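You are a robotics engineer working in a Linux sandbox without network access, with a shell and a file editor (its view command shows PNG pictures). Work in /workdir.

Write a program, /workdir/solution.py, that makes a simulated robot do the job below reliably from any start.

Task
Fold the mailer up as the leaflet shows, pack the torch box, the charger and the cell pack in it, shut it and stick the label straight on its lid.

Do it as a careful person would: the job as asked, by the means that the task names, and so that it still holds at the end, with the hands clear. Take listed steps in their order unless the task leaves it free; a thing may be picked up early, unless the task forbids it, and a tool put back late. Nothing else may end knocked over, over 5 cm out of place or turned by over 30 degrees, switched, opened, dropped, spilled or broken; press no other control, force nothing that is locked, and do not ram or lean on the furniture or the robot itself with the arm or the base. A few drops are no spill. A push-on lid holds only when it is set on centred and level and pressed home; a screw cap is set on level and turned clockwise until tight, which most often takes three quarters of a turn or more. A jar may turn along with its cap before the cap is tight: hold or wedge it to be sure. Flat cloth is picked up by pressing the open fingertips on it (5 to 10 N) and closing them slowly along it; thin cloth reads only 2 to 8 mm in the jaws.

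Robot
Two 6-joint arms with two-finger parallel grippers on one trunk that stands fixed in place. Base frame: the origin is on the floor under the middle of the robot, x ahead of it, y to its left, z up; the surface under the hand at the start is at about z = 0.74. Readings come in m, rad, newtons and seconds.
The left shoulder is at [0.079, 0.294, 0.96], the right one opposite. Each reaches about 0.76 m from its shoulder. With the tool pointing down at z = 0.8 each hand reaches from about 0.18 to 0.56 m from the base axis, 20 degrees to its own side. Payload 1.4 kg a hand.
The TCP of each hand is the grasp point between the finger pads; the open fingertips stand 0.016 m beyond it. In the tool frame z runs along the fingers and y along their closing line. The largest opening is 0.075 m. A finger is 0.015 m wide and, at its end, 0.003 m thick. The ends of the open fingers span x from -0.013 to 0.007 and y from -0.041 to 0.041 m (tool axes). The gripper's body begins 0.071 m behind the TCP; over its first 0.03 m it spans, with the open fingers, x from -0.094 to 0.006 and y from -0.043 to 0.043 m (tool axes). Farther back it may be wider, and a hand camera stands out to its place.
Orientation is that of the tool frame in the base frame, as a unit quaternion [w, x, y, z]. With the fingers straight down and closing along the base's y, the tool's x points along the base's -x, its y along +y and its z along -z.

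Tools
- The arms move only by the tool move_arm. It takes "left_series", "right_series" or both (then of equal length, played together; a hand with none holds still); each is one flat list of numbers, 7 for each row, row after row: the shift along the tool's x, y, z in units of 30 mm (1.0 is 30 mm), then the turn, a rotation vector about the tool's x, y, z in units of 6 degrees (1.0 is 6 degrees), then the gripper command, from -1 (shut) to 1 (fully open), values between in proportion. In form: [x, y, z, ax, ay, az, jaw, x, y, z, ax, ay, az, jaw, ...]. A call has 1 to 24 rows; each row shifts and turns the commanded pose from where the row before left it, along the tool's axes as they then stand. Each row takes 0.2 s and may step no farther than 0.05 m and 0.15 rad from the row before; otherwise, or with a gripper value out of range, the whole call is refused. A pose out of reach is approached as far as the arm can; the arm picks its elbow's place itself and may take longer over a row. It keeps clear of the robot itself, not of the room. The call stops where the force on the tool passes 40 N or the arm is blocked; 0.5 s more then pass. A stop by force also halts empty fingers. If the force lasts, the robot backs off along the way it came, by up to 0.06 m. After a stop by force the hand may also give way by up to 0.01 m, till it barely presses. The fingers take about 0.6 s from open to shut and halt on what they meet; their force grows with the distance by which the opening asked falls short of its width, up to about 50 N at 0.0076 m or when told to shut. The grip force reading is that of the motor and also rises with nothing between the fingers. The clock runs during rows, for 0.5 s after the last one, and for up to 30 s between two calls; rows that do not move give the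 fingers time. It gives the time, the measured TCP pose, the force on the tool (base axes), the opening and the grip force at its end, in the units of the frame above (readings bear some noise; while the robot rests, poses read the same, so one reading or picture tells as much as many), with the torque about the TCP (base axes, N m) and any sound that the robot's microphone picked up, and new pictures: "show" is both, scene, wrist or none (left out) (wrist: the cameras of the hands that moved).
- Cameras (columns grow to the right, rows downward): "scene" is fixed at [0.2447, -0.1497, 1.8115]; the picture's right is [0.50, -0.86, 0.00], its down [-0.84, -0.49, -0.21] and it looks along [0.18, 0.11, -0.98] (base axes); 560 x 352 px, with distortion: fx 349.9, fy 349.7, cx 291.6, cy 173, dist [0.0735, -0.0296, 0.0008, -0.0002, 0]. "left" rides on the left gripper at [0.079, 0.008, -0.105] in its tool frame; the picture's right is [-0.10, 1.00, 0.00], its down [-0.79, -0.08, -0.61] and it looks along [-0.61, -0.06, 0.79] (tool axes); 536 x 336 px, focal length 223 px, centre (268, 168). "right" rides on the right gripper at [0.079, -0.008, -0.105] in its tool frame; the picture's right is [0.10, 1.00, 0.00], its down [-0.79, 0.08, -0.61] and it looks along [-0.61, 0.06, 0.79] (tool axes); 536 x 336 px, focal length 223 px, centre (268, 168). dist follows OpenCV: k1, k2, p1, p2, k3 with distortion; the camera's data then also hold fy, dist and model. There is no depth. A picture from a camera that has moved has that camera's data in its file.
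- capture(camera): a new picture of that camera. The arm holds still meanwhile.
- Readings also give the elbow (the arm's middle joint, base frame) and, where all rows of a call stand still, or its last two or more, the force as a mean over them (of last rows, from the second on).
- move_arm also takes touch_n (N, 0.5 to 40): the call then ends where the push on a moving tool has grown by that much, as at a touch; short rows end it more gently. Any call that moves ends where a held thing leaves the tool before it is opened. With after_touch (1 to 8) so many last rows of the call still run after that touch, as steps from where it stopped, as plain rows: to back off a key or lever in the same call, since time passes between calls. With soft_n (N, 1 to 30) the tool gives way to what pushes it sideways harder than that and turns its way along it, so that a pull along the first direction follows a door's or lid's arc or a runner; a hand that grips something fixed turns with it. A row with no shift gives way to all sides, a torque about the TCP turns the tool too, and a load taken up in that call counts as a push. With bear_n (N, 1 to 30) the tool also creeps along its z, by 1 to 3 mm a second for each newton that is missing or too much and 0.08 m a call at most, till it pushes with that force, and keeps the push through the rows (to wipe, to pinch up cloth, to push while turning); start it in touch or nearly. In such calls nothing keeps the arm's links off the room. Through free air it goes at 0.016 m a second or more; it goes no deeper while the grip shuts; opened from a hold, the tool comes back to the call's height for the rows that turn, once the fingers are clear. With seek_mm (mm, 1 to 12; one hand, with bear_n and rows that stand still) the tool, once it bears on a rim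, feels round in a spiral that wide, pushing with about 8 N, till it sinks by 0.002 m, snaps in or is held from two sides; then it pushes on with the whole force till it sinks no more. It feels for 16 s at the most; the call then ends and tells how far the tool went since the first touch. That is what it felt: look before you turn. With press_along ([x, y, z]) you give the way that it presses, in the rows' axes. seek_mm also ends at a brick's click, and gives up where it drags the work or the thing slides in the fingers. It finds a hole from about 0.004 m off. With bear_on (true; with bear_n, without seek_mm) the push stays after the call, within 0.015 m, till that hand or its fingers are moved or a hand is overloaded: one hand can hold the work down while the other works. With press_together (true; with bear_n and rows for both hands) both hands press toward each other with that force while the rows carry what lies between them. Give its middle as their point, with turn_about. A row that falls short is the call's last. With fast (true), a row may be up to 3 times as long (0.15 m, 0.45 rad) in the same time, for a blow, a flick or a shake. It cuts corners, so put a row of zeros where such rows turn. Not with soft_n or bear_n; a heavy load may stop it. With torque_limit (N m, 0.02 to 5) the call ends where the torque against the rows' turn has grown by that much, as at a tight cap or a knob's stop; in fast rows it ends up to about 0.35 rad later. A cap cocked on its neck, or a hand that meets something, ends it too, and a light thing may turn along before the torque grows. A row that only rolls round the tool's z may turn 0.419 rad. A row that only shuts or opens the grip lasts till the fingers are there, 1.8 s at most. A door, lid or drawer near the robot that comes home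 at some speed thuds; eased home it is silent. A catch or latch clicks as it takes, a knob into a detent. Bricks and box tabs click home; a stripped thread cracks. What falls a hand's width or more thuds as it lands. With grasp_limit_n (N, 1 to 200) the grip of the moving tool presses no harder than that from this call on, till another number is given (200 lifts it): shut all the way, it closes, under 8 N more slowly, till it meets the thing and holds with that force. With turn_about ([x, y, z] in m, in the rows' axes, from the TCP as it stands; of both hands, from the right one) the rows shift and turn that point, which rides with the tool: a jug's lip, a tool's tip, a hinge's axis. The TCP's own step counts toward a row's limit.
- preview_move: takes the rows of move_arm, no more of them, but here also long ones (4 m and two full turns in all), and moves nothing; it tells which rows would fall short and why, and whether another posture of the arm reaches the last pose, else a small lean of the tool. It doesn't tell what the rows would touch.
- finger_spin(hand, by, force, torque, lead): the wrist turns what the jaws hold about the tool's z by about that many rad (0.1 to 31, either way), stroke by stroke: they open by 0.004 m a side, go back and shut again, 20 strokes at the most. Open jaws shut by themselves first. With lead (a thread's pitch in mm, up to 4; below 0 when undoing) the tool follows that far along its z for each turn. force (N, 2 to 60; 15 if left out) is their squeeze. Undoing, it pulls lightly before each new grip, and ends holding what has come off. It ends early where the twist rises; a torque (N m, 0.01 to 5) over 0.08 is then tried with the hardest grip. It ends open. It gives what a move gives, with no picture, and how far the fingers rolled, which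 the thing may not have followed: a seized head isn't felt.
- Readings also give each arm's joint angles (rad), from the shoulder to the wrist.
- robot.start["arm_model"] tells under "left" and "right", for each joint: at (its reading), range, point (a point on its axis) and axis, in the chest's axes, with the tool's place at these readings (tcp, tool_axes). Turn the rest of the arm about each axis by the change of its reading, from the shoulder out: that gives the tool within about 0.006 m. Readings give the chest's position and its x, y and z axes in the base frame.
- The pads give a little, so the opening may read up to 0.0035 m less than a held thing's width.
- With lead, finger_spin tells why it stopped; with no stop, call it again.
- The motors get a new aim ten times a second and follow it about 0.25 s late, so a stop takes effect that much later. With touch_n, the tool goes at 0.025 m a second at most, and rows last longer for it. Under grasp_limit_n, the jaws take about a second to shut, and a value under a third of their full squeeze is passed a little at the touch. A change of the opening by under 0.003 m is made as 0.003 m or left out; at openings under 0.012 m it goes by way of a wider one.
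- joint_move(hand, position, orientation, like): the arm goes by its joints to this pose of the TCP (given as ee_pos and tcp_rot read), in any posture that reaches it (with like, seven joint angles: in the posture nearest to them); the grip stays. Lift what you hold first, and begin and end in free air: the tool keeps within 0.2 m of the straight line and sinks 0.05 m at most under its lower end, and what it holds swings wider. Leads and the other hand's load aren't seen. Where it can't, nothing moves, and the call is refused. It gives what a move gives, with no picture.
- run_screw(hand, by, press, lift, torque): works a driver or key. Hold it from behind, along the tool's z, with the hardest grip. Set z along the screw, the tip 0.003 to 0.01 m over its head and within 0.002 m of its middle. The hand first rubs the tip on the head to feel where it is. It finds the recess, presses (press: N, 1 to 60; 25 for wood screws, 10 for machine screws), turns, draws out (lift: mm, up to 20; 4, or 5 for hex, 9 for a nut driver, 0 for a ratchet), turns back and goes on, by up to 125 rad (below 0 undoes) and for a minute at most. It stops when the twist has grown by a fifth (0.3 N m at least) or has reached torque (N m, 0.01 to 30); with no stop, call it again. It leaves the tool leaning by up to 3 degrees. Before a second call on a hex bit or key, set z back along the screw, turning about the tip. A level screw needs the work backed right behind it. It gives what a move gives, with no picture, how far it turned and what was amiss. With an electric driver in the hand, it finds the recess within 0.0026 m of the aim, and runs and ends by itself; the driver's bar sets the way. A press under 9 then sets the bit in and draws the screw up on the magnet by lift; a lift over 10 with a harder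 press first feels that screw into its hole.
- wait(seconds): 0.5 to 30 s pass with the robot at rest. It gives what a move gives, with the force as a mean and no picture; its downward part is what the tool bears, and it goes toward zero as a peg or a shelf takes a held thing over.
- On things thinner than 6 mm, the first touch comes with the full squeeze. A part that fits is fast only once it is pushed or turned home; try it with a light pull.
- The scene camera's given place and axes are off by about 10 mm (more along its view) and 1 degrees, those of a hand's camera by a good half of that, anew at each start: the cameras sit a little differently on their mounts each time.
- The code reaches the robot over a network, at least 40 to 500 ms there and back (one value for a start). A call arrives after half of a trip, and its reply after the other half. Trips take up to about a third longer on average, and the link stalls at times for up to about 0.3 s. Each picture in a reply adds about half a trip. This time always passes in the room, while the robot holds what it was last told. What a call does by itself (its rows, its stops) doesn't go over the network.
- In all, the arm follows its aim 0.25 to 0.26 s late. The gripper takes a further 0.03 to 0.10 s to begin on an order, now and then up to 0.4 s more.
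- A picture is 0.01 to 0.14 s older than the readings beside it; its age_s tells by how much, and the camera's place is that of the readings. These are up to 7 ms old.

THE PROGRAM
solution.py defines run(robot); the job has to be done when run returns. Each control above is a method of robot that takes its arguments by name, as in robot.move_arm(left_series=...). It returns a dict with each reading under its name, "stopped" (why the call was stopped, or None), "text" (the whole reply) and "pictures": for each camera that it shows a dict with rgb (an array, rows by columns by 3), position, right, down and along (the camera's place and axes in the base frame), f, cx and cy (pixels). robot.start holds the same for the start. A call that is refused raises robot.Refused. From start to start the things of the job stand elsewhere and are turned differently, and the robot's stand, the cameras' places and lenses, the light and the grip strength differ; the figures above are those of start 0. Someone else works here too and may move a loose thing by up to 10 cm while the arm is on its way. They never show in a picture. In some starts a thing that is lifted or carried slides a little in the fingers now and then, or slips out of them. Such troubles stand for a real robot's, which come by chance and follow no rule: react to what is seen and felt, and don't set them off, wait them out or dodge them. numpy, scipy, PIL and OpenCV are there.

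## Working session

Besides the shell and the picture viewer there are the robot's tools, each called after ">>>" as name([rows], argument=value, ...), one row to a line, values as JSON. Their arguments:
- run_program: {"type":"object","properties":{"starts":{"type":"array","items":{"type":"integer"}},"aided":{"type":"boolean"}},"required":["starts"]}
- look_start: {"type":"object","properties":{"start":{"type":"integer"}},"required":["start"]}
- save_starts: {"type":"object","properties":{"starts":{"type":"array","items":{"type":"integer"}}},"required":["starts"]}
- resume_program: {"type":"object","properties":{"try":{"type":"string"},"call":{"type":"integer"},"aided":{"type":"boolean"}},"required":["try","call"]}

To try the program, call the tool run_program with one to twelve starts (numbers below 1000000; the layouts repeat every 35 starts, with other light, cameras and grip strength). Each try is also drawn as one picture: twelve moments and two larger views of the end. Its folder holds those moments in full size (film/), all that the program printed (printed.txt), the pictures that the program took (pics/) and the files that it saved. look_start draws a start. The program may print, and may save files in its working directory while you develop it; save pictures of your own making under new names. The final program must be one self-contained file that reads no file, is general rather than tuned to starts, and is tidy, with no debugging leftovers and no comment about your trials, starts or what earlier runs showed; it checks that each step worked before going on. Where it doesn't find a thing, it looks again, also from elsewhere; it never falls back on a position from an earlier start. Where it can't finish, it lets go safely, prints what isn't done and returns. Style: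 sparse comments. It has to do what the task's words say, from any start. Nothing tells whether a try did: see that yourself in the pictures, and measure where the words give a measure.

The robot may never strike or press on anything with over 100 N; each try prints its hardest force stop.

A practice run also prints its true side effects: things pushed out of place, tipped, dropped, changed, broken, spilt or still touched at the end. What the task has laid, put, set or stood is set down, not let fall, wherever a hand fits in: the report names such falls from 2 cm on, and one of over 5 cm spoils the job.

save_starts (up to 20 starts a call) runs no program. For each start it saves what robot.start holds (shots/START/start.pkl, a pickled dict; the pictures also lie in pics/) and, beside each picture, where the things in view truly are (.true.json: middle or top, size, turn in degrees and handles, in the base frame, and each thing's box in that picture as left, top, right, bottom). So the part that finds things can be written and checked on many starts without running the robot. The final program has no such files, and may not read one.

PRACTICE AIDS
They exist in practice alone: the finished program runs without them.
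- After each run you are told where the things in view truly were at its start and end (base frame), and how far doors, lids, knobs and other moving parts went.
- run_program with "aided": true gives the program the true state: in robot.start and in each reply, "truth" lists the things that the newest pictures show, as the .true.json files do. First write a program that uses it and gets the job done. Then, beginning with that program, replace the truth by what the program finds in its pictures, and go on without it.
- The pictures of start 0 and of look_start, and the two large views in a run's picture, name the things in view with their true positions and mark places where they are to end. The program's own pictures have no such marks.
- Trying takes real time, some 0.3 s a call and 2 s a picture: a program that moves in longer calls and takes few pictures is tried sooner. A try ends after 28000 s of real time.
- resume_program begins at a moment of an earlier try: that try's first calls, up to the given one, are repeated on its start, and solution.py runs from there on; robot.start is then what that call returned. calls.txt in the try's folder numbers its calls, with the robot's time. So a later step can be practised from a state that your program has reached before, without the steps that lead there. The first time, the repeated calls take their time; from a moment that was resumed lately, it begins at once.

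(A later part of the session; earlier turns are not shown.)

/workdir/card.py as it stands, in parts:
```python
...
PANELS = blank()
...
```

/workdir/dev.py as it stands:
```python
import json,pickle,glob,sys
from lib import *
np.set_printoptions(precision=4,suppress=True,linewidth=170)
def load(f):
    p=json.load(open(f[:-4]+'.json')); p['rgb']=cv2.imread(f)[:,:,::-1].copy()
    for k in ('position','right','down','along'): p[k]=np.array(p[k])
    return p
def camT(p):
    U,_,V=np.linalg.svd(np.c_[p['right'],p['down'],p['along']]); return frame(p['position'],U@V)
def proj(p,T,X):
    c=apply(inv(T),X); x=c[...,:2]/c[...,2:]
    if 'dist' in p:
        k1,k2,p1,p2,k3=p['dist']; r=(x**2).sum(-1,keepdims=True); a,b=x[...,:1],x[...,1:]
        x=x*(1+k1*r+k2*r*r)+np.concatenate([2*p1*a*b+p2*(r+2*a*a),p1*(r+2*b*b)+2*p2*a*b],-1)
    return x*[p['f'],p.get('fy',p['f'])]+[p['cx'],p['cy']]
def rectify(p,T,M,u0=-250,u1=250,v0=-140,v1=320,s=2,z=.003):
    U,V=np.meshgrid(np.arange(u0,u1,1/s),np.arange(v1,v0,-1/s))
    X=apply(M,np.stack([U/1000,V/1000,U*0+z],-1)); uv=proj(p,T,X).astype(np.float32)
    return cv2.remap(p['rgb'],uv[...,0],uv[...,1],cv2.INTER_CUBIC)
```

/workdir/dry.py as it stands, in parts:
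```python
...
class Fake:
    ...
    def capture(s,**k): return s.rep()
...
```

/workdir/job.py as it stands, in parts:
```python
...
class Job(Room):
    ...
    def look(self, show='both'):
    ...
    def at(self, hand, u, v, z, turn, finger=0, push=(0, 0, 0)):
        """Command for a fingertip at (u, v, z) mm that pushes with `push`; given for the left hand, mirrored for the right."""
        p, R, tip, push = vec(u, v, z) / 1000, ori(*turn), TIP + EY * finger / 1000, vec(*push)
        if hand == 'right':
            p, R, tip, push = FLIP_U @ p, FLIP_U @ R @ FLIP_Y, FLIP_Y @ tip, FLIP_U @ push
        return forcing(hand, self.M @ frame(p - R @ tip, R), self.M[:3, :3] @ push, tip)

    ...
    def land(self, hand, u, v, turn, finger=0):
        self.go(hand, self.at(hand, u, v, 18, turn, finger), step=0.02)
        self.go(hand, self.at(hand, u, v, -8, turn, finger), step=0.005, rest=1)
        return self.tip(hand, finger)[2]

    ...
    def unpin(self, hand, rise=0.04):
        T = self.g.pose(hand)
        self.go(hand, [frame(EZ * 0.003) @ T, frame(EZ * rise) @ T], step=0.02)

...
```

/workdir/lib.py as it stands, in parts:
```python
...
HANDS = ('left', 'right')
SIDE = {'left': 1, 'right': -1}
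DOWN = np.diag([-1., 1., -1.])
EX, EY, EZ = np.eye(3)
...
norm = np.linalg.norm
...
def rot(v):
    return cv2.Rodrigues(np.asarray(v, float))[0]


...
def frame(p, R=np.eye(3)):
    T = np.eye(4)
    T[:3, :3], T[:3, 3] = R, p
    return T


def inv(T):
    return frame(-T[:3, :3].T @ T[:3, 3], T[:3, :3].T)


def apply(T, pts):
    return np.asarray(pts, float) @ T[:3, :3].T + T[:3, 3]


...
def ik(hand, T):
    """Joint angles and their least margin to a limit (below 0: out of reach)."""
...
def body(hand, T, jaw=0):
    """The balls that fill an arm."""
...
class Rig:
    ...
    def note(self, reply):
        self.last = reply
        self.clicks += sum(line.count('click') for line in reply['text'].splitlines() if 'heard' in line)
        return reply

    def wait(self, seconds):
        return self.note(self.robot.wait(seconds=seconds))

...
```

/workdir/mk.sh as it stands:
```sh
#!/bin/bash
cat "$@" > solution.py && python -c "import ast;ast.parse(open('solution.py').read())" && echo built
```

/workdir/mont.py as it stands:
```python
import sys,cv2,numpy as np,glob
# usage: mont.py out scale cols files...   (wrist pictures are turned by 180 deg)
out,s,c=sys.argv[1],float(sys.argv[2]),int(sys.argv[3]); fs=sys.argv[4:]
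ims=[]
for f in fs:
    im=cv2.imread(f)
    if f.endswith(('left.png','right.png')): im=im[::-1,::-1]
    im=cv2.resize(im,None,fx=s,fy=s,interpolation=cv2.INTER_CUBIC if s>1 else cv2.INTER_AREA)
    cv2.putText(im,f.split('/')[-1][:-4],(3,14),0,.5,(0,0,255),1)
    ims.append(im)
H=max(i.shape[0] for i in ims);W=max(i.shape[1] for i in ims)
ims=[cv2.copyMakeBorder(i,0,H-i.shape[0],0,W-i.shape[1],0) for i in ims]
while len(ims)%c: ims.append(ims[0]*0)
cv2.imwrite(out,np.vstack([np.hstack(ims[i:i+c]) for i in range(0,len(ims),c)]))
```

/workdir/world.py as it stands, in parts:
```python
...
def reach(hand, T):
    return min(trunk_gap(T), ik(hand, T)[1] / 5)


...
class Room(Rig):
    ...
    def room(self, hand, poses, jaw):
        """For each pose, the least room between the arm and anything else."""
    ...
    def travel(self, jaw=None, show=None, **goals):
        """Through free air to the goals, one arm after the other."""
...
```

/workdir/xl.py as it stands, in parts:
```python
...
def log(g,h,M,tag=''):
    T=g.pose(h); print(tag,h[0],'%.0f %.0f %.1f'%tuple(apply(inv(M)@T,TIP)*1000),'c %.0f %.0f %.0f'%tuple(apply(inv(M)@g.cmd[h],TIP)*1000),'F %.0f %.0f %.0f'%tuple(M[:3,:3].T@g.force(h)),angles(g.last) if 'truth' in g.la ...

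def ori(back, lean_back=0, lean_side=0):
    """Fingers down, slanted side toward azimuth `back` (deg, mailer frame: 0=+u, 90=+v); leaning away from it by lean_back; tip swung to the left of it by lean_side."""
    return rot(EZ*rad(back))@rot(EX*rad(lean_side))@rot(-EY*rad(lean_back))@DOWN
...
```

```bash
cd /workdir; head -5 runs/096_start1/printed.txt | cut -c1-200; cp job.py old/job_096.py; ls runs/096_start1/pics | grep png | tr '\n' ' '
```

```text
label 35 10 88 0.04
around [-30. -27.   1.] c [-29. -27.   1.] F [ 0. -1.  0.] 0.0416 [[0.482, -0.361, 0.815], -80.0, 0, [0.814, 0.816]] Ri=89 Rt=90 Ro=90 F=89 B=91 lid=91 tuck=89 wR=89
lifted [-30. -24.  22.] c [-29. -22.  27.] F [ 2. -1. -1.] 0.0416 [[0.482, -0.361, 0.815], -80.0, 0, [0.814, 0.817]] Lt=88 Ri=89 Rt=90 Ro=90 F=89 B=91 lid=91 tuck=89 wR=89
grip [-29. -26.  20.] c [-29. -34.  10.] F [-0.  0.  3.] 0.0004 [[0.485, -0.361, 0.824], -80.0, 0, [0.814, 0.835]] Ri=89 Rt=90 Ro=90 F=89 B=91 lid=91 tuck=89 wR=89
(60, 3) [-29. -19.  24.] c [-27. -26.  20.] F [-1. -1.  0.] 0.0004 [[0.485, -0.362, 0.832], -80.0, 10, [0.814, 0.85]] Ri=89 Rt=90 Ro=90 F=89 B=91 lid=91 tuck=89 wR=89
357_left.png 357_scene.png 362_right.png 363_right.png 364_right.png 365_right.png 366_right.png 367_right.png 367_scene.png 369_right.png 369_scene.png 371_right.png 371_scene.png 372_right.png 373_right.png 373_scene.png 375_left.png 375_scene.png 376_right.png 377_right.png 378_right.png 379_left.png 379_scene.png 389_left.png 389_scene.png 
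```

View /workdir/runs/096_start1/film.png

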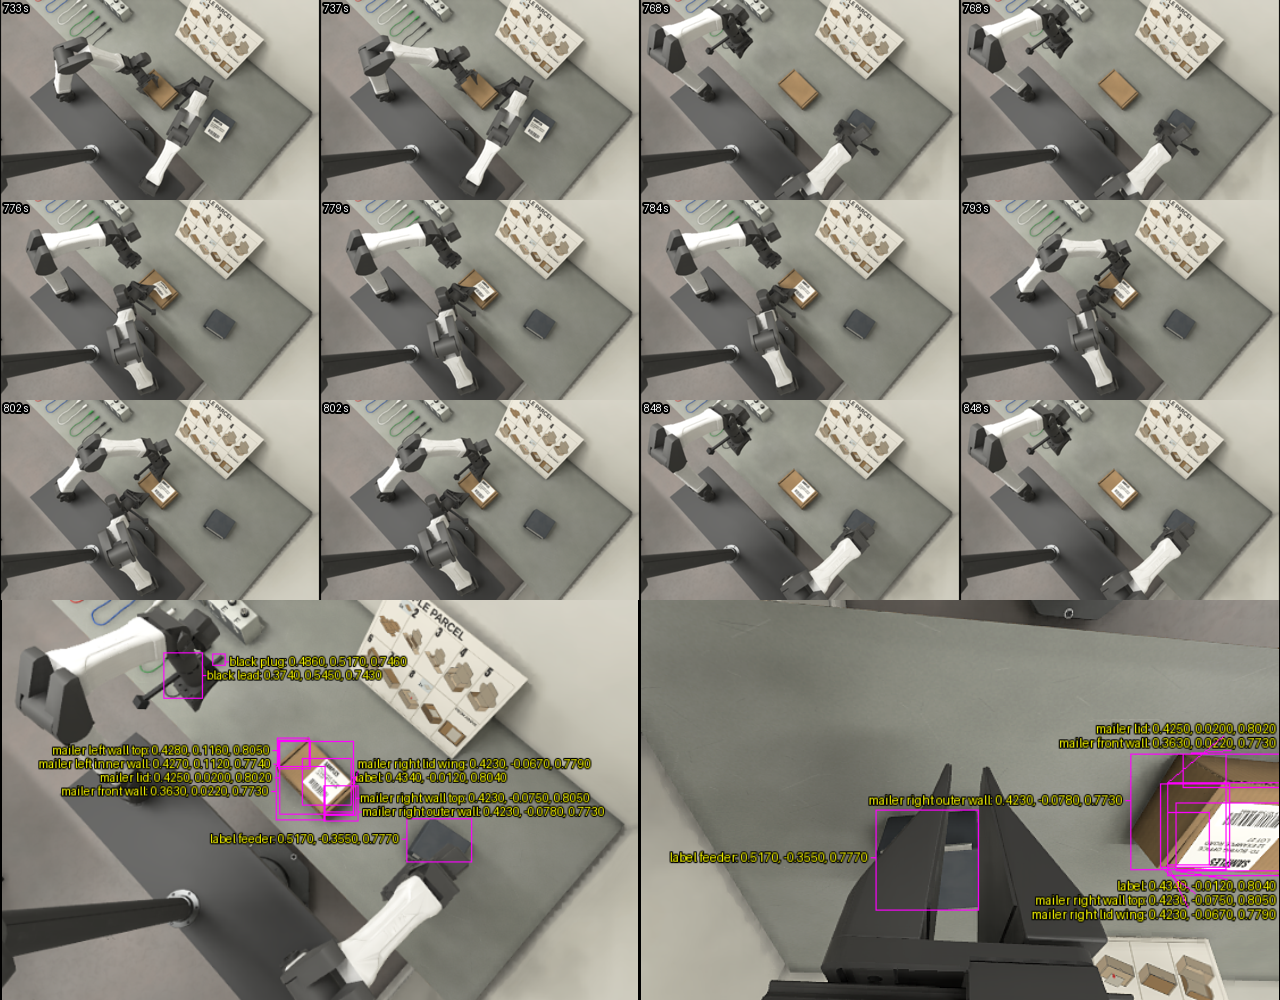

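```bash
cd /workdir; ls shots/0/pics; cat outl.py; python mont.py v/m.png 0.6 5 $(for i in 0 2 4 5 6 8 11 13 15 17 21 22 24 26 27 29 30 31 32 33; do ls shots/$i/pics/*scene.png; done); python - <<'E'
import json,glob
for n in range(0,35,3):
    for c in ('scene','left'):
        p=json.load(open(glob.glob(f'/workdir/shots/{n}/pics/*{c}.json')[0]))
        print(n,c,{k:(v if not isinstance(v,list) else [round(x,3) for x in v]) for k,v in p.items() if k not in('right','down','along','camera')})
E
```

```text
000_left.json
000_left.png
000_left.true.json
000_right.json
000_right.png
000_right.true.json
000_scene.json
000_scene.png
000_scene.true.json
from dev import *
from scipy.ndimage import gaussian_filter,map_coordinates
M=frame([.419,.027,.74],rot(EZ*rad(-66.3)))
cre=[((-98.3,-55),(-98.3,55)),((98.3,-55),(98.3,55)),((-85,-61.5),(85,-61.5)),((-85,61.5),(85,61.5)),((-80,124.2),(80,124.2)),((-70,244),(70,244)),
((-164.8,-50),(-164.8,50)),((164.8,-50),(164.8,50)),((-87,135),(-87,225)),((87,135),(87,225)),((-95,70),(-95,115)),((95,70),(95,115)),((-95,-70),(-95,-115)),((95,-70),(95,-115))]
cre=cre[2:]
P=[];N=[];I=[]
for k,(a,b) in enumerate(cre):
    a,b=vec(*a),vec(*b);n=int(norm(b-a)/25)+1
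    for i in range(n): P.append((a+(b-a)*i/n,a+(b-a)*(i+1)/n))
ims=[]
for n,off in (('023_left',(17,0)),('030_left',(17,0)),('031_left',(17,0)),('032_left',(22,-8)),('034_left',(14,-2)),('036_left',(10,-2)),('035_left',(14,-2))):
    p=load(f'runs/004_start0/pics/{n}.png'); T=inv(M)@camT(p); T[:2,3]-=np.array(off)/1000
    g=p['rgb'].astype(float).sum(2); card=(p['rgb'][...,0].astype(float)-p['rgb'][...,2])>25
    for rng in (14,12,8,6,5,4):
        X=[];Y=[];Nn=[]
        for a,b in P:
            t=unit(b-a);nn=vec(-t[1],t[0]); s=np.arange(-rng-6,rng+6.1,.25)
            pts=a+np.linspace(0,1,25)[:,None,None]*(b-a)+s[None,:,None]*nn
            uv=proj(p,T,np.concatenate([pts/1000,pts[...,:1]*0+.003],-1))
            ok=map_coordinates(card*1.,[uv[...,1],uv[...,0]],order=1)
            if ok.mean()<.97: continue
            pr=gaussian_filter(map_coordinates(g,[uv[...,1],uv[...,0]],order=1).mean(0),4)
            r=(pr[:-40]+pr[40:])/2-pr[20:-20]; j=r.argmax()
            if r[j]<8: continue
            m=(a+b)/2+s[20+j]*nn
            Y.append(proj(p,T,vec(*m/1000,.003)));X.append((a+b)/2);Nn.append(nn)
        X,Y,Nn=map(np.array,(X,Y,Nn))
        def res(x):
            U=T@frame(x[:3],rot(x[3:])); r=np.c_[(Y-[p['cx'],p['cy']])/p['f'],np.ones(len(Y))]@U[:3,:3].T
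            q=U[:3,3]+r*((.003-U[2,3])/r[:,2:]); return np.r_[((q[:,:2]*1000-X)*Nn).sum(1),x[:3]*30,x[3:]*5]
        o=least_squares(res,np.zeros(6),loss='soft_l1',f_scale=.5); T=T@frame(o.x[:3],rot(o.x[3:]))
    print(n,len(X),np.median(abs(o.fun[:-6])))
    im=rectify(p,T,np.eye(4),s=3,u0=-240,u1=240,v0=-135,v1=310).astype(float)
    dark=cv2.erode((cv2.GaussianBlur(im.max(2),(0,0),5)>95).astype(np.uint8),np.ones((25,25)))
    U,V=np.meshgrid(np.arange(-240,240,1/3),np.arange(310,-135,-1/3)); d=np.sqrt((U/1000-T[0,3])**2+(V/1000-T[1,3])**2+T[2,3]**2)
    ims.append((im,dark/d**14))
num=sum(i*w[...,None] for i,w in ims);den=sum(w for i,w in ims)+1e-9
num=num+num[:,::-1];den=den+den[:,::-1]
im=(num/den[...,None]).astype(np.uint8)[:,:750].copy()
for u in range(-240,10,20):
    cv2.line(im,((u+240)*3,0),((u+240)*3,2000),(0,0,255));cv2.putText(im,str(u),((u+240)*3+2,12),0,.4,(255,255,0))
for v in range(-120,310,20):
    cv2.line(im,(0,(310-v)*3),(2000,(310-v)*3),(0,0,255));cv2.putText(im,str(v),(2,(310-v)*3-2),0,.4,(255,255,0))
cv2.imwrite('v/a.png',im[:,:,::-1])
0 scene {'position': [0.245, -0.15, 1.812], 'f': 349.9, 'cx': 291.6, 'cy': 173.0, 'fy': 349.7, 'dist': [0.073, -0.03, 0.001, -0.0, 0], 'model': 'radial', 'age_s': 0.109}
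0 left {'position': [0.262, 0.206, 1.06], 'f': 223.4, 'cx': 268.0, 'cy': 168.0, 'age_s': 0.018}
3 scene {'position': [0.255, -0.16, 1.722], 'f': 312.4, 'cx': 291.6, 'cy': 173.0, 'fy': 312.2, 'dist': [0.073, -0.03, 0.001, -0.0, 0], 'model': 'radial', 'age_s': 0.041}
3 left {'position': [0.244, 0.238, 1.109], 'f': 223.4, 'cx': 268.0, 'cy': 168.0, 'age_s': 0.031}
6 scene {'position': [0.197, -0.217, 1.827], 'f': 312.6, 'cx': 291.6, 'cy': 173.0, 'fy': 312.5, 'dist': [0.073, -0.03, 0.001, -0.0, 0], 'model': 'radial', 'age_s': 0.033}
6 left {'position': [0.204, 0.436, 1.059], 'f': 223.4, 'cx': 268.0, 'cy': 168.0, 'age_s': 0.018}
9 scene {'position': [0.11, -0.076, 1.77], 'f': 305.1, 'cx': 291.6, 'cy': 173.0, 'fy': 305.0, 'dist': [0.073, -0.03, 0.001, -0.0, 0], 'model': 'radial', 'age_s': 0.089}
9 left {'position': [0.236, 0.247, 1.122], 'f': 223.4, 'cx': 268.0, 'cy': 168.0, 'age_s': 0.083}
12 scene {'position': [0.31, -0.108, 1.839], 'f': 364.5, 'cx': 291.6, 'cy': 173.0, 'fy': 364.4, 'dist': [0.073, -0.03, 0.001, -0.0, 0], 'model': 'radial', 'age_s': 0.089}
12 left {'position': [0.237, 0.12, 1.059], 'f': 223.4, 'cx': 268.0, 'cy': 168.0, 'age_s': 0.092}
15 scene {'position': [0.124, -0.291, 1.797], 'f': 265.5, 'cx': 291.6, 'cy': 173.0, 'fy': 265.4, 'dist': [0.073, -0.03, 0.001, -0.0, 0], 'model': 'radial', 'age_s': 0.082}
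15 left {'position': [0.183, 0.086, 1.086], 'f': 223.4, 'cx': 268.0, 'cy': 168.0, 'age_s': 0.109}
18 scene {'position': [0.315, 0.437, 1.777], 'f': 310.3, 'cx': 291.6, 'cy': 173.0, 'fy': 310.2, 'dist': [0.073, -0.03, 0.001, -0.0, 0], 'model': 'radial', 'age_s': 0.098}
18 left {'position': [0.159, 0.492, 1.127], 'f': 223.4, 'cx': 268.0, 'cy': 168.0, 'age_s': 0.1}
21 scene {'position': [0.301, 0.059, 1.771], 'f': 379.7, 'cx': 291.6, 'cy': 173.0, 'fy': 379.6, 'dist': [0.073, -0.03, 0.001, -0.0, 0], 'model': 'radial', 'age_s': 0.11}
21 left {'position': [0.19, 0.052, 1.06], 'f': 223.4, 'cx': 268.0, 'cy': 168.0, 'age_s': 0.018}
24 scene {'position': [0.224, -0.321, 1.794], 'f': 268.7, 'cx': 291.6, 'cy': 173.0, 'fy': 268.6, 'dist': [0.073, -0.03, 0.001, -0.0, 0], 'model': 'radial', 'age_s': 0.094}
24 left {'position': [0.238, 0.114, 1.059], 'f': 223.4, 'cx': 268.0, 'cy': 168.0, 'age_s': 0.027}
27 scene {'position': [0.095, -0.346, 1.675], 'f': 365.1, 'cx': 291.6, 'cy': 173.0, 'fy': 364.9, 'dist': [0.073, -0.03, 0.001, -0.0, 0], 'model': 'radial', 'age_s': 0.043}
27 left {'position': [0.266, 0.202, 1.056], 'f': 223.4, 'cx': 268.0, 'cy': 168.0, 'age_s': 0.053}
30 scene {'position': [0.248, -0.04, 1.796], 'f': 354.4, 'cx': 291.6, 'cy': 173.0, 'fy': 354.2, 'dist': [0.073, -0.03, 0.001, -0.0, 0], 'model': 'radial', 'age_s': 0.087}
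30 left {'position': [0.284, 0.263, 1.06], 'f': 223.4, 'cx': 268.0, 'cy': 168.0, 'age_s': 0.066}
33 scene {'position': [0.186, 0.103, 1.815], 'f': 403.4, 'cx': 291.6, 'cy': 173.0, 'fy': 403.3, 'dist': [0.073, -0.03, 0.001, -0.0, 0], 'model': 'radial', 'age_s': 0.038}
33 left {'position': [0.268, 0.197, 1.06], 'f': 223.4, 'cx': 268.0, 'cy': 168.0, 'age_s': 0.035}
```

View /workdir/v/m.png

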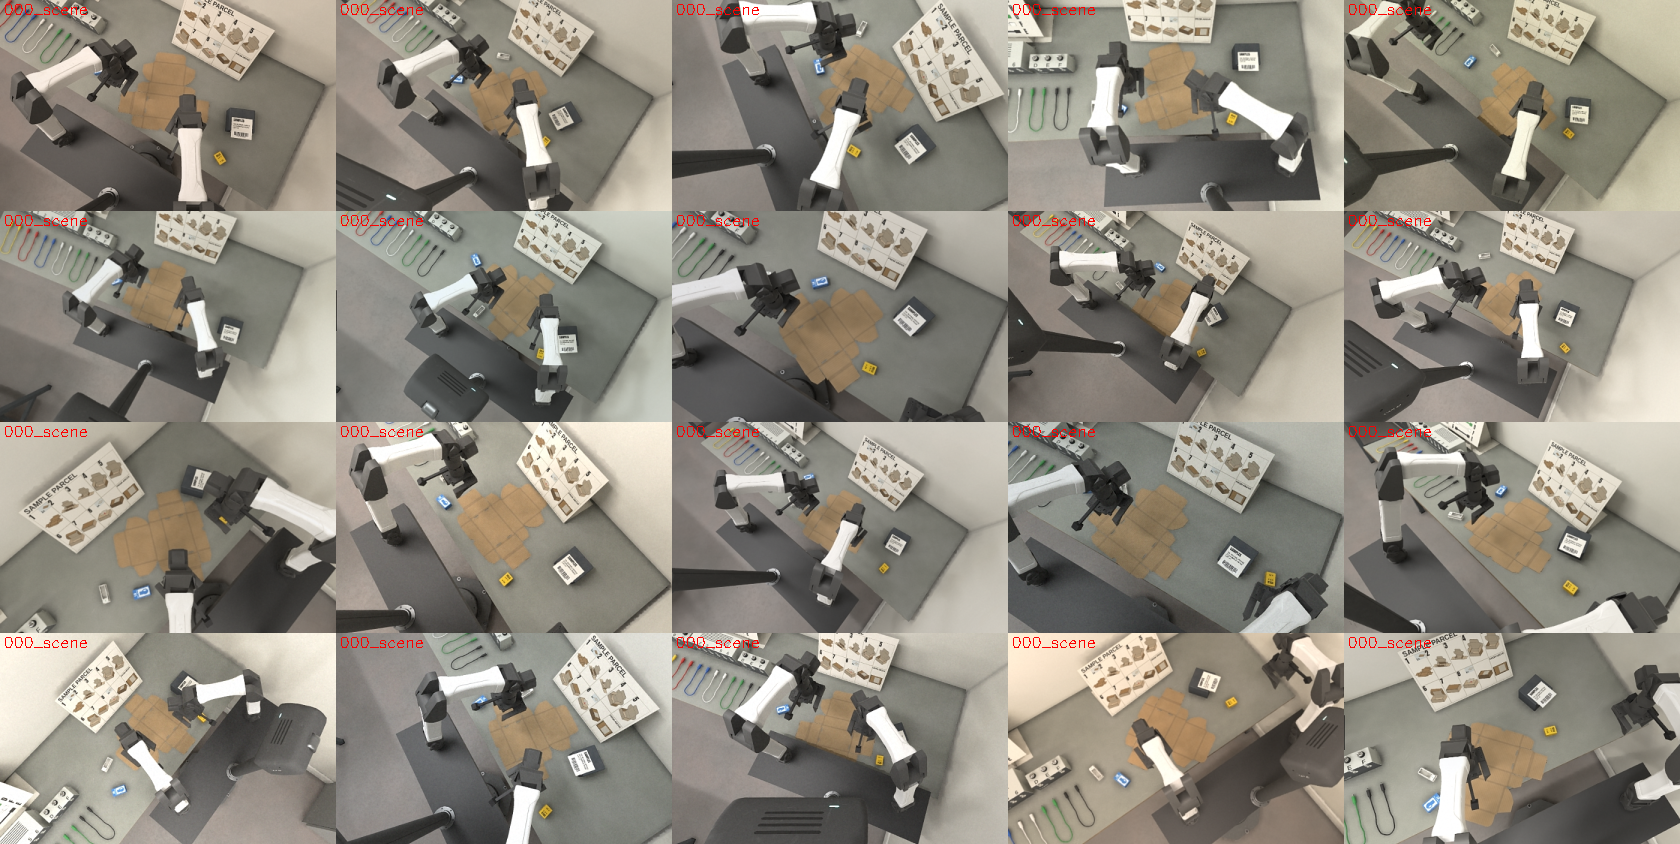

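```bash
cd /workdir; cat > rec.py <<'E'


import pickle, time as _time
class Recorder:
    """Development only: keeps every reply that has a picture."""
    def __init__(s, robot):
        s.r, s.n, s.Refused, s.start, s.tag = robot, 0, robot.Refused, robot.start, ''
        s.f = open('replies.pkl', 'wb')
        s.keep(robot.start)
    def keep(s, reply):
        r = {k: v for k, v in reply.items() if k != 'pictures'}
        r['pictures'] = {c: {**p, 'rgb': cv2.imencode('.png', np.asarray(p['rgb']))[1]} for c, p in reply.get('pictures', {}).items()}
        r['call'], r['tag'] = s.n, s.tag
        pickle.dump(r, s.f); s.f.flush()
        return reply
    def __getattr__(s, name):
        def call(**k):
            s.n += 1
            return s.keep(getattr(s.r, name)(**k))
        return call
E
cat > m4.py <<'E'

def run(robot):
    t0=_time.time()
    robot=Recorder(robot); j=g=Job(robot); L,R=HANDS
    g.travel(left=frame([.3,.45,1.0],DOWN),right=frame([.3,-.45,1.0],DOWN),show='both'); j.look()
    rng=np.random.default_rng(1)
    pts=apply(j.M,np.vstack([o for *_,o in PANELS.values()]))
    for h in HANDS:
        C=frame([.079,.008*SIDE[h],-.105],np.c_[[-.1*SIDE[h],1,0],[-.79,-.08*SIDE[h],-.61],[-.61,-.06*SIDE[h],.79]])
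        good=[]
        while len(good)<150:
            T=frame([rng.uniform(.25,.52),rng.uniform(-.1,.35)*SIDE[h],rng.uniform(.8,.98)],rot(-EZ*np.pi/2)@ori(90-SIDE[h]*rng.uniform(-40,110),rng.uniform(-10,55),rng.uniform(-60,60)))
            if reach(h,T)<.03: continue
            c=apply(inv(T@C),pts)
            if ((c[:,2]>0)&(abs(c[:,0]/c[:,2])<1.1)&(abs(c[:,1]/c[:,2])<.7)).mean()<.55: continue
            if j.room(h,[T],.075)[0]<.035 or body(h,T,.075)[:,0].max()>.6: continue
            good.append((ik(h,T)[0],T))
        S=[good[0]]
        while len(S)<14: S.append(max(good,key=lambda a:min(norm((a[0]-b[0])*[2,2,2,1,1,.7]) for b in S)))
        while S:
            q=ik(h,g.cmd[h])[0]; k=int(np.argmin([norm(a[0]-q) for a in S])); T=S.pop(k)[1]
            robot.tag='view'
            g.travel(jaw=(.075,0,.04)[len(S)%3],**{h:T}); g.wait(.5); g.note(robot.capture(camera=h))
        for u,v,turn in ((-40,20,(90,10,0)),(-40,20,(90,18,-25)),(-60,20,(90,25,-50)),(-60,20,(0,28,0)),(-20,20,(0,10,35))):
            if reach(h,j.at(h,u,v,0,turn))<.01: continue
            robot.tag='go'
            g.travel(jaw=0,**{h:j.at(h,u,v,40,turn)}); j.land(h,u,v,turn); robot.tag='touch'; g.note(robot.capture(camera=h)); log(g,h,j.M,turn); robot.tag='go'; j.unpin(h)
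        g.travel(**{h:frame([.3,.45*SIDE[h],1.0],DOWN)},show='scene')
    print('real',_time.time()-t0,robot.n)
E
./mk.sh lib.py card.py world.py xl.py job.py rec.py m4.py
```

```text
built
```

>>> run_program(starts=[1,9,22,16], aided=true)

```text
start 1: the program crashed; ended at 97 s after 49 calls; force stops 0; side effects: sp mailer is still touched; picture: runs/097_start1/film.png
truly, at the start (base frame, m): mailer middle [0.411, 0.055, 0.741], turned -83.0 degrees; torch box middle [0.312, 0.351, 0.753], turned 141.0 degrees; mailer inside top [0.415, 0.055, 0.743], turned -83.0 degrees; charger middle [0.607, 0.314, 0.751], turned 164.0 degrees; cell pack middle [0.317, -0.252, 0.752], turned -79.0 degrees; label middle [0.479, -0.366, 0.815], turned -77.0 degrees; mailer right front ear middle [0.334, -0.078, 0.741], turned to -0.0 degrees (shut 90.0, open 0.0); mailer right wall top middle [0.43, -0.109, 0.741], turned to 0.0 degrees (shut 90.0, open 0.0); mailer right inner wall middle [0.434, -0.143, 0.741], turned to 0.0 degrees (shut 90.0, open 0.0); mailer right outer wall middle [0.426, -0.075, 0.741], turned to 0.0 degrees (shut 90.0, open 0.0); mailer left front ear middle [0.306, 0.166, 0.741], turned to -0.0 degrees (shut 90.0, open 0.0); mailer front wall middle [0.319, 0.044, 0.741], turned to 0.0 degrees (shut 90.0, open 0.0); mailer left outer wall middle [0.396, 0.184, 0.741], turned to 0.0 degrees (shut 90.0, open 0.0); mailer left wall top middle [0.392, 0.218, 0.741], turned to 0.0 degrees (shut 90.0, open 0.0); mailer left inner wall middle [0.388, 0.252, 0.741], turned to 0.0 degrees (shut 90.0, open 0.0); mailer right back ear middle [0.517, -0.056, 0.741], turned to 0.0 degrees (shut 90.0, open 0.0)
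truly, at the end (base frame, m): mailer middle [0.411, 0.055, 0.741], turned -83.0 degrees; torch box middle [0.312, 0.351, 0.753], turned 141.0 degrees; mailer inside top [0.415, 0.055, 0.743], turned -83.0 degrees; charger middle [0.607, 0.314, 0.751], turned 164.0 degrees; cell pack middle [0.317, -0.252, 0.752], turned -79.0 degrees; label middle [0.479, -0.366, 0.815], turned -77.0 degrees; mailer left outer wall middle [0.396, 0.184, 0.741], turned to 0.0 degrees (shut 90.0, open 0.0); mailer back wall middle [0.504, 0.065, 0.741], turned to 0.0 degrees (shut 90.0, open 0.0); mailer left back ear middle [0.488, 0.187, 0.741], turned to 0.0 degrees (shut 90.0, open 0.0); mailer left wall top middle [0.392, 0.218, 0.741], turned to -0.0 degrees (shut 90.0, open 0.0); mailer front wall middle [0.319, 0.044, 0.741], turned to 0.0 degrees (shut 90.0, open 0.0); mailer left front ear middle [0.306, 0.166, 0.741], turned to -0.0 degrees (shut 90.0, open 0.0); mailer left inner wall middle [0.388, 0.252, 0.741], turned to -0.0 degrees (shut 90.0, open 0.0); mailer lid middle [0.595, 0.076, 0.741], turned to -0.0 degrees (shut 90.0, open 0.0); mailer left lid wing middle [0.583, 0.186, 0.741], turned to 0.0 degrees (shut 90.0, open 0.0); mailer right outer wall middle [0.426, -0.075, 0.741], turned to -0.0 degrees (shut 90.0, open 0.0)
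truly, parts that move: mailer right front ear turns from 90 (shut) to 0 (open) degrees: -0 at the start, -0 to -0 on the way, -0 at the end; mailer right wall top turns from 90 (shut) to 0 (open) degrees: 0 at the start, 0 to 0 on the way, 0 at the end; mailer right inner wall turns from 90 (shut) to 0 (open) degrees: 0 at the start, 0 to 0 on the way, 0 at the end; mailer right outer wall turns from 90 (shut) to 0 (open) degrees: 0 at the start, 0 to 0 on the way, -0 at the end; mailer left front ear turns from 90 (shut) to 0 (open) degrees: -0 at the start, -0 to -0 on the way, -0 at the end; mailer front wall turns from 90 (shut) to 0 (open) degrees: 0 at the start, 0 to 0 on the way, 0 at the end; mailer left outer wall turns from 90 (shut) to 0 (open) degrees: 0 at the start, 0 to 0 on the way, 0 at the end; mailer left wall top turns from 90 (shut) to 0 (open) degrees: 0 at the start, 0 to 0 on the way, -0 at the end
Traceback (most recent call last):
  File "solution.py", line 986, in run
    g.travel(jaw=0,**{h:j.at(h,u,v,40,turn)}); j.land(h,u,v,turn); robot.tag='touch'; g.note(robot.capture(camera=h)); log(g,h,j.M,turn); robot.tag='go'; j.unpin(h)
                                                                                                                       ~~~^^^^^^^^^^^^^^
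  File "solution.py", line 396, in log
    T=g.pose(h); print(tag,h[0],'%.0f %.0f %.1f'%tuple(apply(inv(M)@T,TIP)*1000),'c %.0f %.0f %.0f'%tuple(apply(inv(M)@g.cmd[h],TIP)*1000),'F %.0f %.0f %.0f'%tuple(M[:3,:3].T@g.force(h)),angles(g.last) if 'truth' in g.last else '')
  File "solution.py", line 170, in pose
    w, x, y, z = r[hand + '_tcp_rot']
                 ~^^^^^^^^^^^^^^^^^^^
KeyError: 'left_tcp_rot'

start 9: the program crashed; ended at 86 s after 52 calls; force stops 0; side effects: none; picture: runs/097_start9/film.png
truly, at the start (base frame, m): mailer middle [0.335, 0.061, 0.741], turned -92.0 degrees; torch box middle [0.37, 0.479, 0.753], turned -96.0 degrees; mailer inside top [0.339, 0.061, 0.743], turned -92.0 degrees; charger middle [0.268, 0.321, 0.751], turned -28.0 degrees; cell pack middle [0.323, -0.251, 0.752], turned -175.0 degrees; label middle [0.483, -0.166, 0.815], turned -111.0 degrees; mailer right front ear middle [0.24, -0.059, 0.741], turned to -0.0 degrees (shut 90.0, open 0.0); mailer right outer wall middle [0.331, -0.069, 0.741], turned to 0.0 degrees (shut 90.0, open 0.0); mailer right wall top middle [0.33, -0.104, 0.741], turned to 0.0 degrees (shut 90.0, open 0.0); mailer right inner wall middle [0.329, -0.138, 0.741], turned to 0.0 degrees (shut 90.0, open 0.0); mailer front wall middle [0.242, 0.063, 0.741], turned to 0.0 degrees (shut 90.0, open 0.0); mailer right back ear middle [0.423, -0.064, 0.741], turned to 0.0 degrees (shut 90.0, open 0.0); mailer left wall top middle [0.339, 0.225, 0.741], turned to 0.0 degrees (shut 90.0, open 0.0); mailer left inner wall middle [0.34, 0.26, 0.741], turned to 0.0 degrees (shut 90.0, open 0.0); mailer left outer wall middle [0.338, 0.191, 0.741], turned to 0.0 degrees (shut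 90.0, open 0.0); mailer back wall middle [0.428, 0.058, 0.741], turned to -0.0 degrees (shut 90.0, open 0.0)
truly, at the end (base frame, m): mailer middle [0.335, 0.061, 0.741], turned -92.0 degrees; torch box middle [0.37, 0.479, 0.753], turned -96.0 degrees; mailer inside top [0.339, 0.061, 0.743], turned -92.0 degrees; cell pack middle [0.323, -0.251, 0.752], turned -175.0 degrees; label middle [0.483, -0.166, 0.815], turned -111.0 degrees; mailer left outer wall middle [0.338, 0.191, 0.741], turned to 0.0 degrees (shut 90.0, open 0.0); mailer back wall middle [0.428, 0.058, 0.741], turned to -0.0 degrees (shut 90.0, open 0.0); mailer left back ear middle [0.43, 0.181, 0.741], turned to 0.0 degrees (shut 90.0, open 0.0); mailer left wall top middle [0.339, 0.225, 0.741], turned to 0.0 degrees (shut 90.0, open 0.0); mailer front wall middle [0.242, 0.063, 0.741], turned to 0.0 degrees (shut 90.0, open 0.0); mailer left front ear middle [0.246, 0.185, 0.741], turned to -0.0 degrees (shut 90.0, open 0.0); mailer left inner wall middle [0.34, 0.26, 0.741], turned to 0.0 degrees (shut 90.0, open 0.0); mailer lid middle [0.519, 0.056, 0.741], turned to -0.0 degrees (shut 90.0, open 0.0); mailer left lid wing middle [0.523, 0.166, 0.741], turned to 0.0 degrees (shut 90.0, open 0.0); mailer right outer wall middle [0.331, -0.069, 0.741], turned to 0.0 degrees (shut 90.0, open 0.0); mailer right back ear middle [0.423, -0.064, 0.741], turned to 0.0 degrees (shut 90.0, open 0.0)
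truly, parts that move: mailer right front ear turns from 90 (shut) to 0 (open) degrees: -0 at the start, -0 to -0 on the way, -0 at the end; mailer right outer wall turns from 90 (shut) to 0 (open) degrees: 0 at the start, 0 to 0 on the way, 0 at the end; mailer right wall top turns from 90 (shut) to 0 (open) degrees: 0 at the start, 0 to 0 on the way, 0 at the end; mailer right inner wall turns from 90 (shut) to 0 (open) degrees: 0 at the start, 0 to 0 on the way, 0 at the end; mailer front wall turns from 90 (shut) to 0 (open) degrees: 0 at the start, 0 to 0 on the way, 0 at the end; mailer right back ear turns from 90 (shut) to 0 (open) degrees: 0 at the start, 0 to 0 on the way, 0 at the end; mailer left wall top turns from 90 (shut) to 0 (open) degrees: 0 at the start, 0 to 0 on the way, 0 at the end; mailer left inner wall turns from 90 (shut) to 0 (open) degrees: 0 at the start, 0 to 0 on the way, 0 at the end
   ! left hand : row 1 (row 1: the arm would meet the robot's body; short by 0.013 m and 0.105 rad)
   ! left hand : row 1 (row 1: the arm would meet the robot's body; short by 0.013 m and 0.105 rad)
   ! left hand : row 1 (row 1: the arm would meet the robot's body; short by 0.013 m and 0.105 rad)
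Traceback (most recent call last):
  File "solution.py", line 986, in run
    g.travel(jaw=0,**{h:j.at(h,u,v,40,turn)}); j.land(h,u,v,turn); robot.tag='touch'; g.note(robot.capture(camera=h)); log(g,h,j.M,turn); robot.tag='go'; j.unpin(h)
                                                                                                                       ~~~^^^^^^^^^^^^^^
  File "solution.py", line 396, in log
    T=g.pose(h); print(tag,h[0],'%.0f %.0f %.1f'%tuple(apply(inv(M)@T,TIP)*1000),'c %.0f %.0f %.0f'%tuple(apply(inv(M)@g.cmd[h],TIP)*1000),'F %.0f %.0f %.0f'%tuple(M[:3,:3].T@g.force(h)),angles(g.last) if 'truth' in g.last else '')
  File "solution.py", line 170, in pose
    w, x, y, z = r[hand + '_tcp_rot']
                 ~^^^^^^^^^^^^^^^^^^^
KeyError: 'left_tcp_rot'

start 22: the program crashed; ended at 87 s after 53 calls; force stops 0; side effects: none; picture: runs/097_start22/film.png
truly, at the start (base frame, m): mailer middle [0.443, 0.151, 0.741], turned -86.0 degrees; torch box middle [0.313, 0.396, 0.753], turned 9.0 degrees; mailer inside top [0.447, 0.151, 0.743], turned -86.0 degrees; charger middle [0.406, 0.528, 0.751], turned 101.0 degrees; cell pack middle [0.351, -0.099, 0.752], turned -84.0 degrees; label middle [0.591, -0.223, 0.815], turned -88.0 degrees; mailer left front ear middle [0.344, 0.267, 0.741], turned to -0.0 degrees (shut 90.0, open 0.0); mailer left wall top middle [0.433, 0.315, 0.741], turned to 0.0 degrees (shut 90.0, open 0.0); mailer left outer wall middle [0.435, 0.281, 0.741], turned to 0.0 degrees (shut 90.0, open 0.0); mailer left inner wall middle [0.431, 0.35, 0.741], turned to 0.0 degrees (shut 90.0, open 0.0); mailer left back ear middle [0.527, 0.279, 0.741], turned to 0.0 degrees (shut 90.0, open 0.0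); mailer front wall middle [0.35, 0.145, 0.741], turned to 0.0 degrees (shut 90.0, open 0.0); mailer back wall middle [0.536, 0.157, 0.741], turned to -0.0 degrees (shut 90.0, open 0.0); mailer left lid wing middle [0.621, 0.272, 0.741], turned to 0.0 degrees (shut 90.0, open 0.0); mailer right front ear middle [0.359, 0.023, 0.741], turned to -0.0 degrees (shut 90.0, open 0.0); mailer lid middle [0.627, 0.162, 0.741], turned to -0.0 degrees (shut 90.0, open 0.0)
truly, at the end (base frame, m): mailer middle [0.443, 0.151, 0.741], turned -86.0 degrees; torch box middle [0.313, 0.396, 0.753], turned 9.0 degrees; mailer inside top [0.447, 0.151, 0.743], turned -86.0 degrees; cell pack middle [0.351, -0.099, 0.752], turned -84.0 degrees; label middle [0.591, -0.223, 0.815], turned -88.0 degrees; mailer back wall middle [0.536, 0.157, 0.741], turned to -0.0 degrees (shut 90.0, open 0.0); mailer left outer wall middle [0.435, 0.281, 0.741], turned to 0.0 degrees (shut 90.0, open 0.0); mailer left back ear middle [0.527, 0.279, 0.741], turned to 0.0 degrees (shut 90.0, open 0.0); mailer left wall top middle [0.433, 0.315, 0.741], turned to 0.0 degrees (shut 90.0, open 0.0); mailer front wall middle [0.35, 0.145, 0.741], turned to 0.0 degrees (shut 90.0, open 0.0); mailer left front ear middle [0.344, 0.267, 0.741], turned to -0.0 degrees (shut 90.0, open 0.0); mailer left inner wall middle [0.431, 0.35, 0.741], turned to 0.0 degrees (shut 90.0, open 0.0); mailer lid middle [0.627, 0.162, 0.741], turned to -0.0 degrees (shut 90.0, open 0.0); mailer left lid wing middle [0.621, 0.272, 0.741], turned to 0.0 degrees (shut 90.0, open 0.0); mailer right back ear middle [0.542, 0.034, 0.741], turned to 0.0 degrees (shut 90.0, open 0.0); mailer right outer wall middle [0.451, 0.021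, 0.741], turned to 0.0 degrees (shut 90.0, open 0.0)
truly, parts that move: mailer left front ear turns from 90 (shut) to 0 (open) degrees: -0 at the start, -0 to -0 on the way, -0 at the end; mailer left wall top turns from 90 (shut) to 0 (open) degrees: 0 at the start, 0 to 0 on the way, 0 at the end; mailer left outer wall turns from 90 (shut) to 0 (open) degrees: 0 at the start, 0 to 0 on the way, 0 at the end; mailer left inner wall turns from 90 (shut) to 0 (open) degrees: 0 at the start, 0 to 0 on the way, 0 at the end; mailer left back ear turns from 90 (shut) to 0 (open) degrees: 0 at the start, 0 to 0 on the way, 0 at the end; mailer front wall turns from 90 (shut) to 0 (open) degrees: 0 at the start, 0 to 0 on the way, 0 at the end; mailer back wall turns from 90 (shut) to 0 (open) degrees: -0 at the start, -0 to -0 on the way, -0 at the end; mailer left lid wing turns from 90 (shut) to 0 (open) degrees: 0 at the start, 0 to 0 on the way, 0 at the end
   ! left hand : row 1 (row 1: the arm would meet the robot's body; short by 0.007 m and 0.07 rad)
   ! left hand : row 1 (row 1: the arm would meet the robot's body; short by 0.007 m and 0.07 rad)
   ! left hand : row 1 (row 1: the arm would meet the robot's body; short by 0.005 m and 0.122 rad)
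   ! left hand : row 1 (row 1: the arm would meet the robot's body; short by 0.005 m and 0.122 rad)
   ! left hand : row 1 (row 1: the arm would meet the robot's body; short by 0.005 m and 0.122 rad)
   ! left hand : row 1 (row 1: joint 4 at its end (1 is at the shoulder); short by 0.01 m and 0.035 rad)
   ! left hand : row 1 (row 1: joint 4 at its end (1 is at the shoulder); short by 0.01 m and 0.035 rad)
Traceback (most recent call last):
  File "solution.py", line 986, in run
    g.travel(jaw=0,**{h:j.at(h,u,v,40,turn)}); j.land(h,u,v,turn); robot.tag='touch'; g.note(robot.capture(camera=h)); log(g,h,j.M,turn); robot.tag='go'; j.unpin(h)
                                                                                                                       ~~~^^^^^^^^^^^^^^
  File "solution.py", line 396, in log
    T=g.pose(h); print(tag,h[0],'%.0f %.0f %.1f'%tuple(apply(inv(M)@T,TIP)*1000),'c %.0f %.0f %.0f'%tuple(apply(inv(M)@g.cmd[h],TIP)*1000),'F %.0f %.0f %.0f'%tuple(M[:3,:3].T@g.force(h)),angles(g.last) if 'truth' in g.last else '')
  File "solution.py", line 170, in pose
    w, x, y, z = r[hand + '_tcp_rot']
                 ~^^^^^^^^^^^^^^^^^^^
KeyError: 'left_tcp_rot'

start 16: the program crashed; ended at 92 s after 49 calls; force stops 0; side effects: sp mailer is still touched; picture: runs/097_start16/film.png
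truly, at the start (base frame, m): mailer middle [0.432, -0.056, 0.741], turned -93.0 degrees; torch box middle [0.324, 0.273, 0.753], turned -104.0 degrees; mailer inside top [0.436, -0.057, 0.743], turned -93.0 degrees; charger middle [0.564, 0.192, 0.751], turned -156.0 degrees; cell pack middle [0.305, -0.296, 0.752], turned 119.0 degrees; label middle [0.512, -0.317, 0.815], turned -92.0 degrees; mailer right front ear middle [0.333, -0.173, 0.741], turned to -0.0 degrees (shut 90.0, open 0.0); mailer right wall top middle [0.422, -0.221, 0.741], turned to 0.0 degrees (shut 90.0, open 0.0); mailer right outer wall middle [0.424, -0.186, 0.741], turned to 0.0 degrees (shut 90.0, open 0.0); mailer right inner wall middle [0.42, -0.255, 0.741], turned to 0.0 degrees (shut 90.0, open 0.0); mailer left front ear middle [0.348, 0.071, 0.741], turned to -0.0 degrees (shut 90.0, open 0.0); mailer front wall middle [0.339, -0.051, 0.741], turned to 0.0 degrees (shut 90.0, open 0.0); mailer left wall top middle [0.442, 0.108, 0.741], turned to 0.0 degrees (shut 90.0, open 0.0); mailer left outer wall middle [0.44, 0.074, 0.741], turned to 0.0 degrees (shut 90.0, open 0.0); mailer right back ear middle [0.516, -0.184, 0.741], turned to 0.0 degrees (shut 90.0, open 0.0); mailer left inner wall middle [0.444, 0.143, 0.741], turned to 0.0 degrees (shut 90.0, open 0.0)
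truly, at the end (base frame, m): mailer middle [0.432, -0.056, 0.741], turned -93.0 degrees; mailer inside top [0.436, -0.057, 0.743], turned -93.0 degrees; charger middle [0.564, 0.192, 0.751], turned -156.0 degrees; cell pack middle [0.305, -0.296, 0.752], turned 119.0 degrees; label middle [0.512, -0.317, 0.815], turned -92.0 degrees; mailer back wall middle [0.525, -0.062, 0.741], turned to 0.0 degrees (shut 90.0, open 0.0); mailer left outer wall middle [0.44, 0.073, 0.741], turned to 0.0 degrees (shut 90.0, open 0.0); mailer left back ear middle [0.531, 0.06, 0.741], turned to 0.0 degrees (shut 90.0, open 0.0); mailer front wall middle [0.339, -0.051, 0.742], turned to 0.0 degrees (shut 90.0, open 0.0); mailer left wall top middle [0.442, 0.108, 0.741], turned to -0.0 degrees (shut 90.0, open 0.0); mailer left front ear middle [0.348, 0.071, 0.742], turned to 0.0 degrees (shut 90.0, open 0.0); mailer left inner wall middle [0.444, 0.143, 0.741], turned to -0.0 degrees (shut 90.0, open 0.0); mailer lid middle [0.616, -0.067, 0.741], turned to -0.0 degrees (shut 90.0, open 0.0); mailer right outer wall middle [0.424, -0.186, 0.741], turned to 0.0 degrees (shut 90.0, open 0.0); mailer left lid wing middle [0.624, 0.043, 0.741], turned to 0.0 degrees (shut 90.0, open 0.0); mailer right back ear middle [0.516, -0.184, 0.741], turned to 0.0 degrees (shut 90.0, open 0.0)
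truly, parts that move: mailer right front ear turns from 90 (shut) to 0 (open) degrees: -0 at the start, -0 to -0 on the way, -0 at the end; mailer right wall top turns from 90 (shut) to 0 (open) degrees: 0 at the start, 0 to 0 on the way, 0 at the end; mailer right outer wall turns from 90 (shut) to 0 (open) degrees: 0 at the start, 0 to 0 on the way, 0 at the end; mailer right inner wall turns from 90 (shut) to 0 (open) degrees: 0 at the start, 0 to 0 on the way, 0 at the end; mailer left front ear turns from 90 (shut) to 0 (open) degrees: -0 at the start, -0 to -0 on the way, 0 at the end; mailer front wall turns from 90 (shut) to 0 (open) degrees: 0 at the start, 0 to 0 on the way, 0 at the end; mailer left wall top turns from 90 (shut) to 0 (open) degrees: 0 at the start, 0 to 0 on the way, -0 at the end; mailer left outer wall turns from 90 (shut) to 0 (open) degrees: 0 at the start, 0 to 0 on the way, 0 at the end
Traceback (most recent call last):
  File "solution.py", line 986, in run
    g.travel(jaw=0,**{h:j.at(h,u,v,40,turn)}); j.land(h,u,v,turn); robot.tag='touch'; g.note(robot.capture(camera=h)); log(g,h,j.M,turn); robot.tag='go'; j.unpin(h)
                                                                                                                       ~~~^^^^^^^^^^^^^^
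  File "solution.py", line 396, in log
    T=g.pose(h); print(tag,h[0],'%.0f %.0f %.1f'%tuple(apply(inv(M)@T,TIP)*1000),'c %.0f %.0f %.0f'%tuple(apply(inv(M)@g.cmd[h],TIP)*1000),'F %.0f %.0f %.0f'%tuple(M[:3,:3].T@g.force(h)),angles(g.last) if 'truth' in g.last else '')
  File "solution.py", line 170, in pose
    w, x, y, z = r[hand + '_tcp_rot']
                 ~^^^^^^^^^^^^^^^^^^^
KeyError: 'left_tcp_rot'
```

```bash
cd /workdir; ls -d runs/09[7-9]* runs/1*; tail -qn1 runs/09[7-9]*/printed.txt runs/100*/printed.txt
```

```text
runs/097_start1
runs/097_start16
runs/097_start22
runs/097_start9
KeyError: 'left_tcp_rot'
KeyError: 'left_tcp_rot'
KeyError: 'left_tcp_rot'
KeyError: 'left_tcp_rot'ls: cannot access 'runs/1*': No such file or directory
tail: cannot open 'runs/100*/printed.txt' for reading: No such file or directory
```

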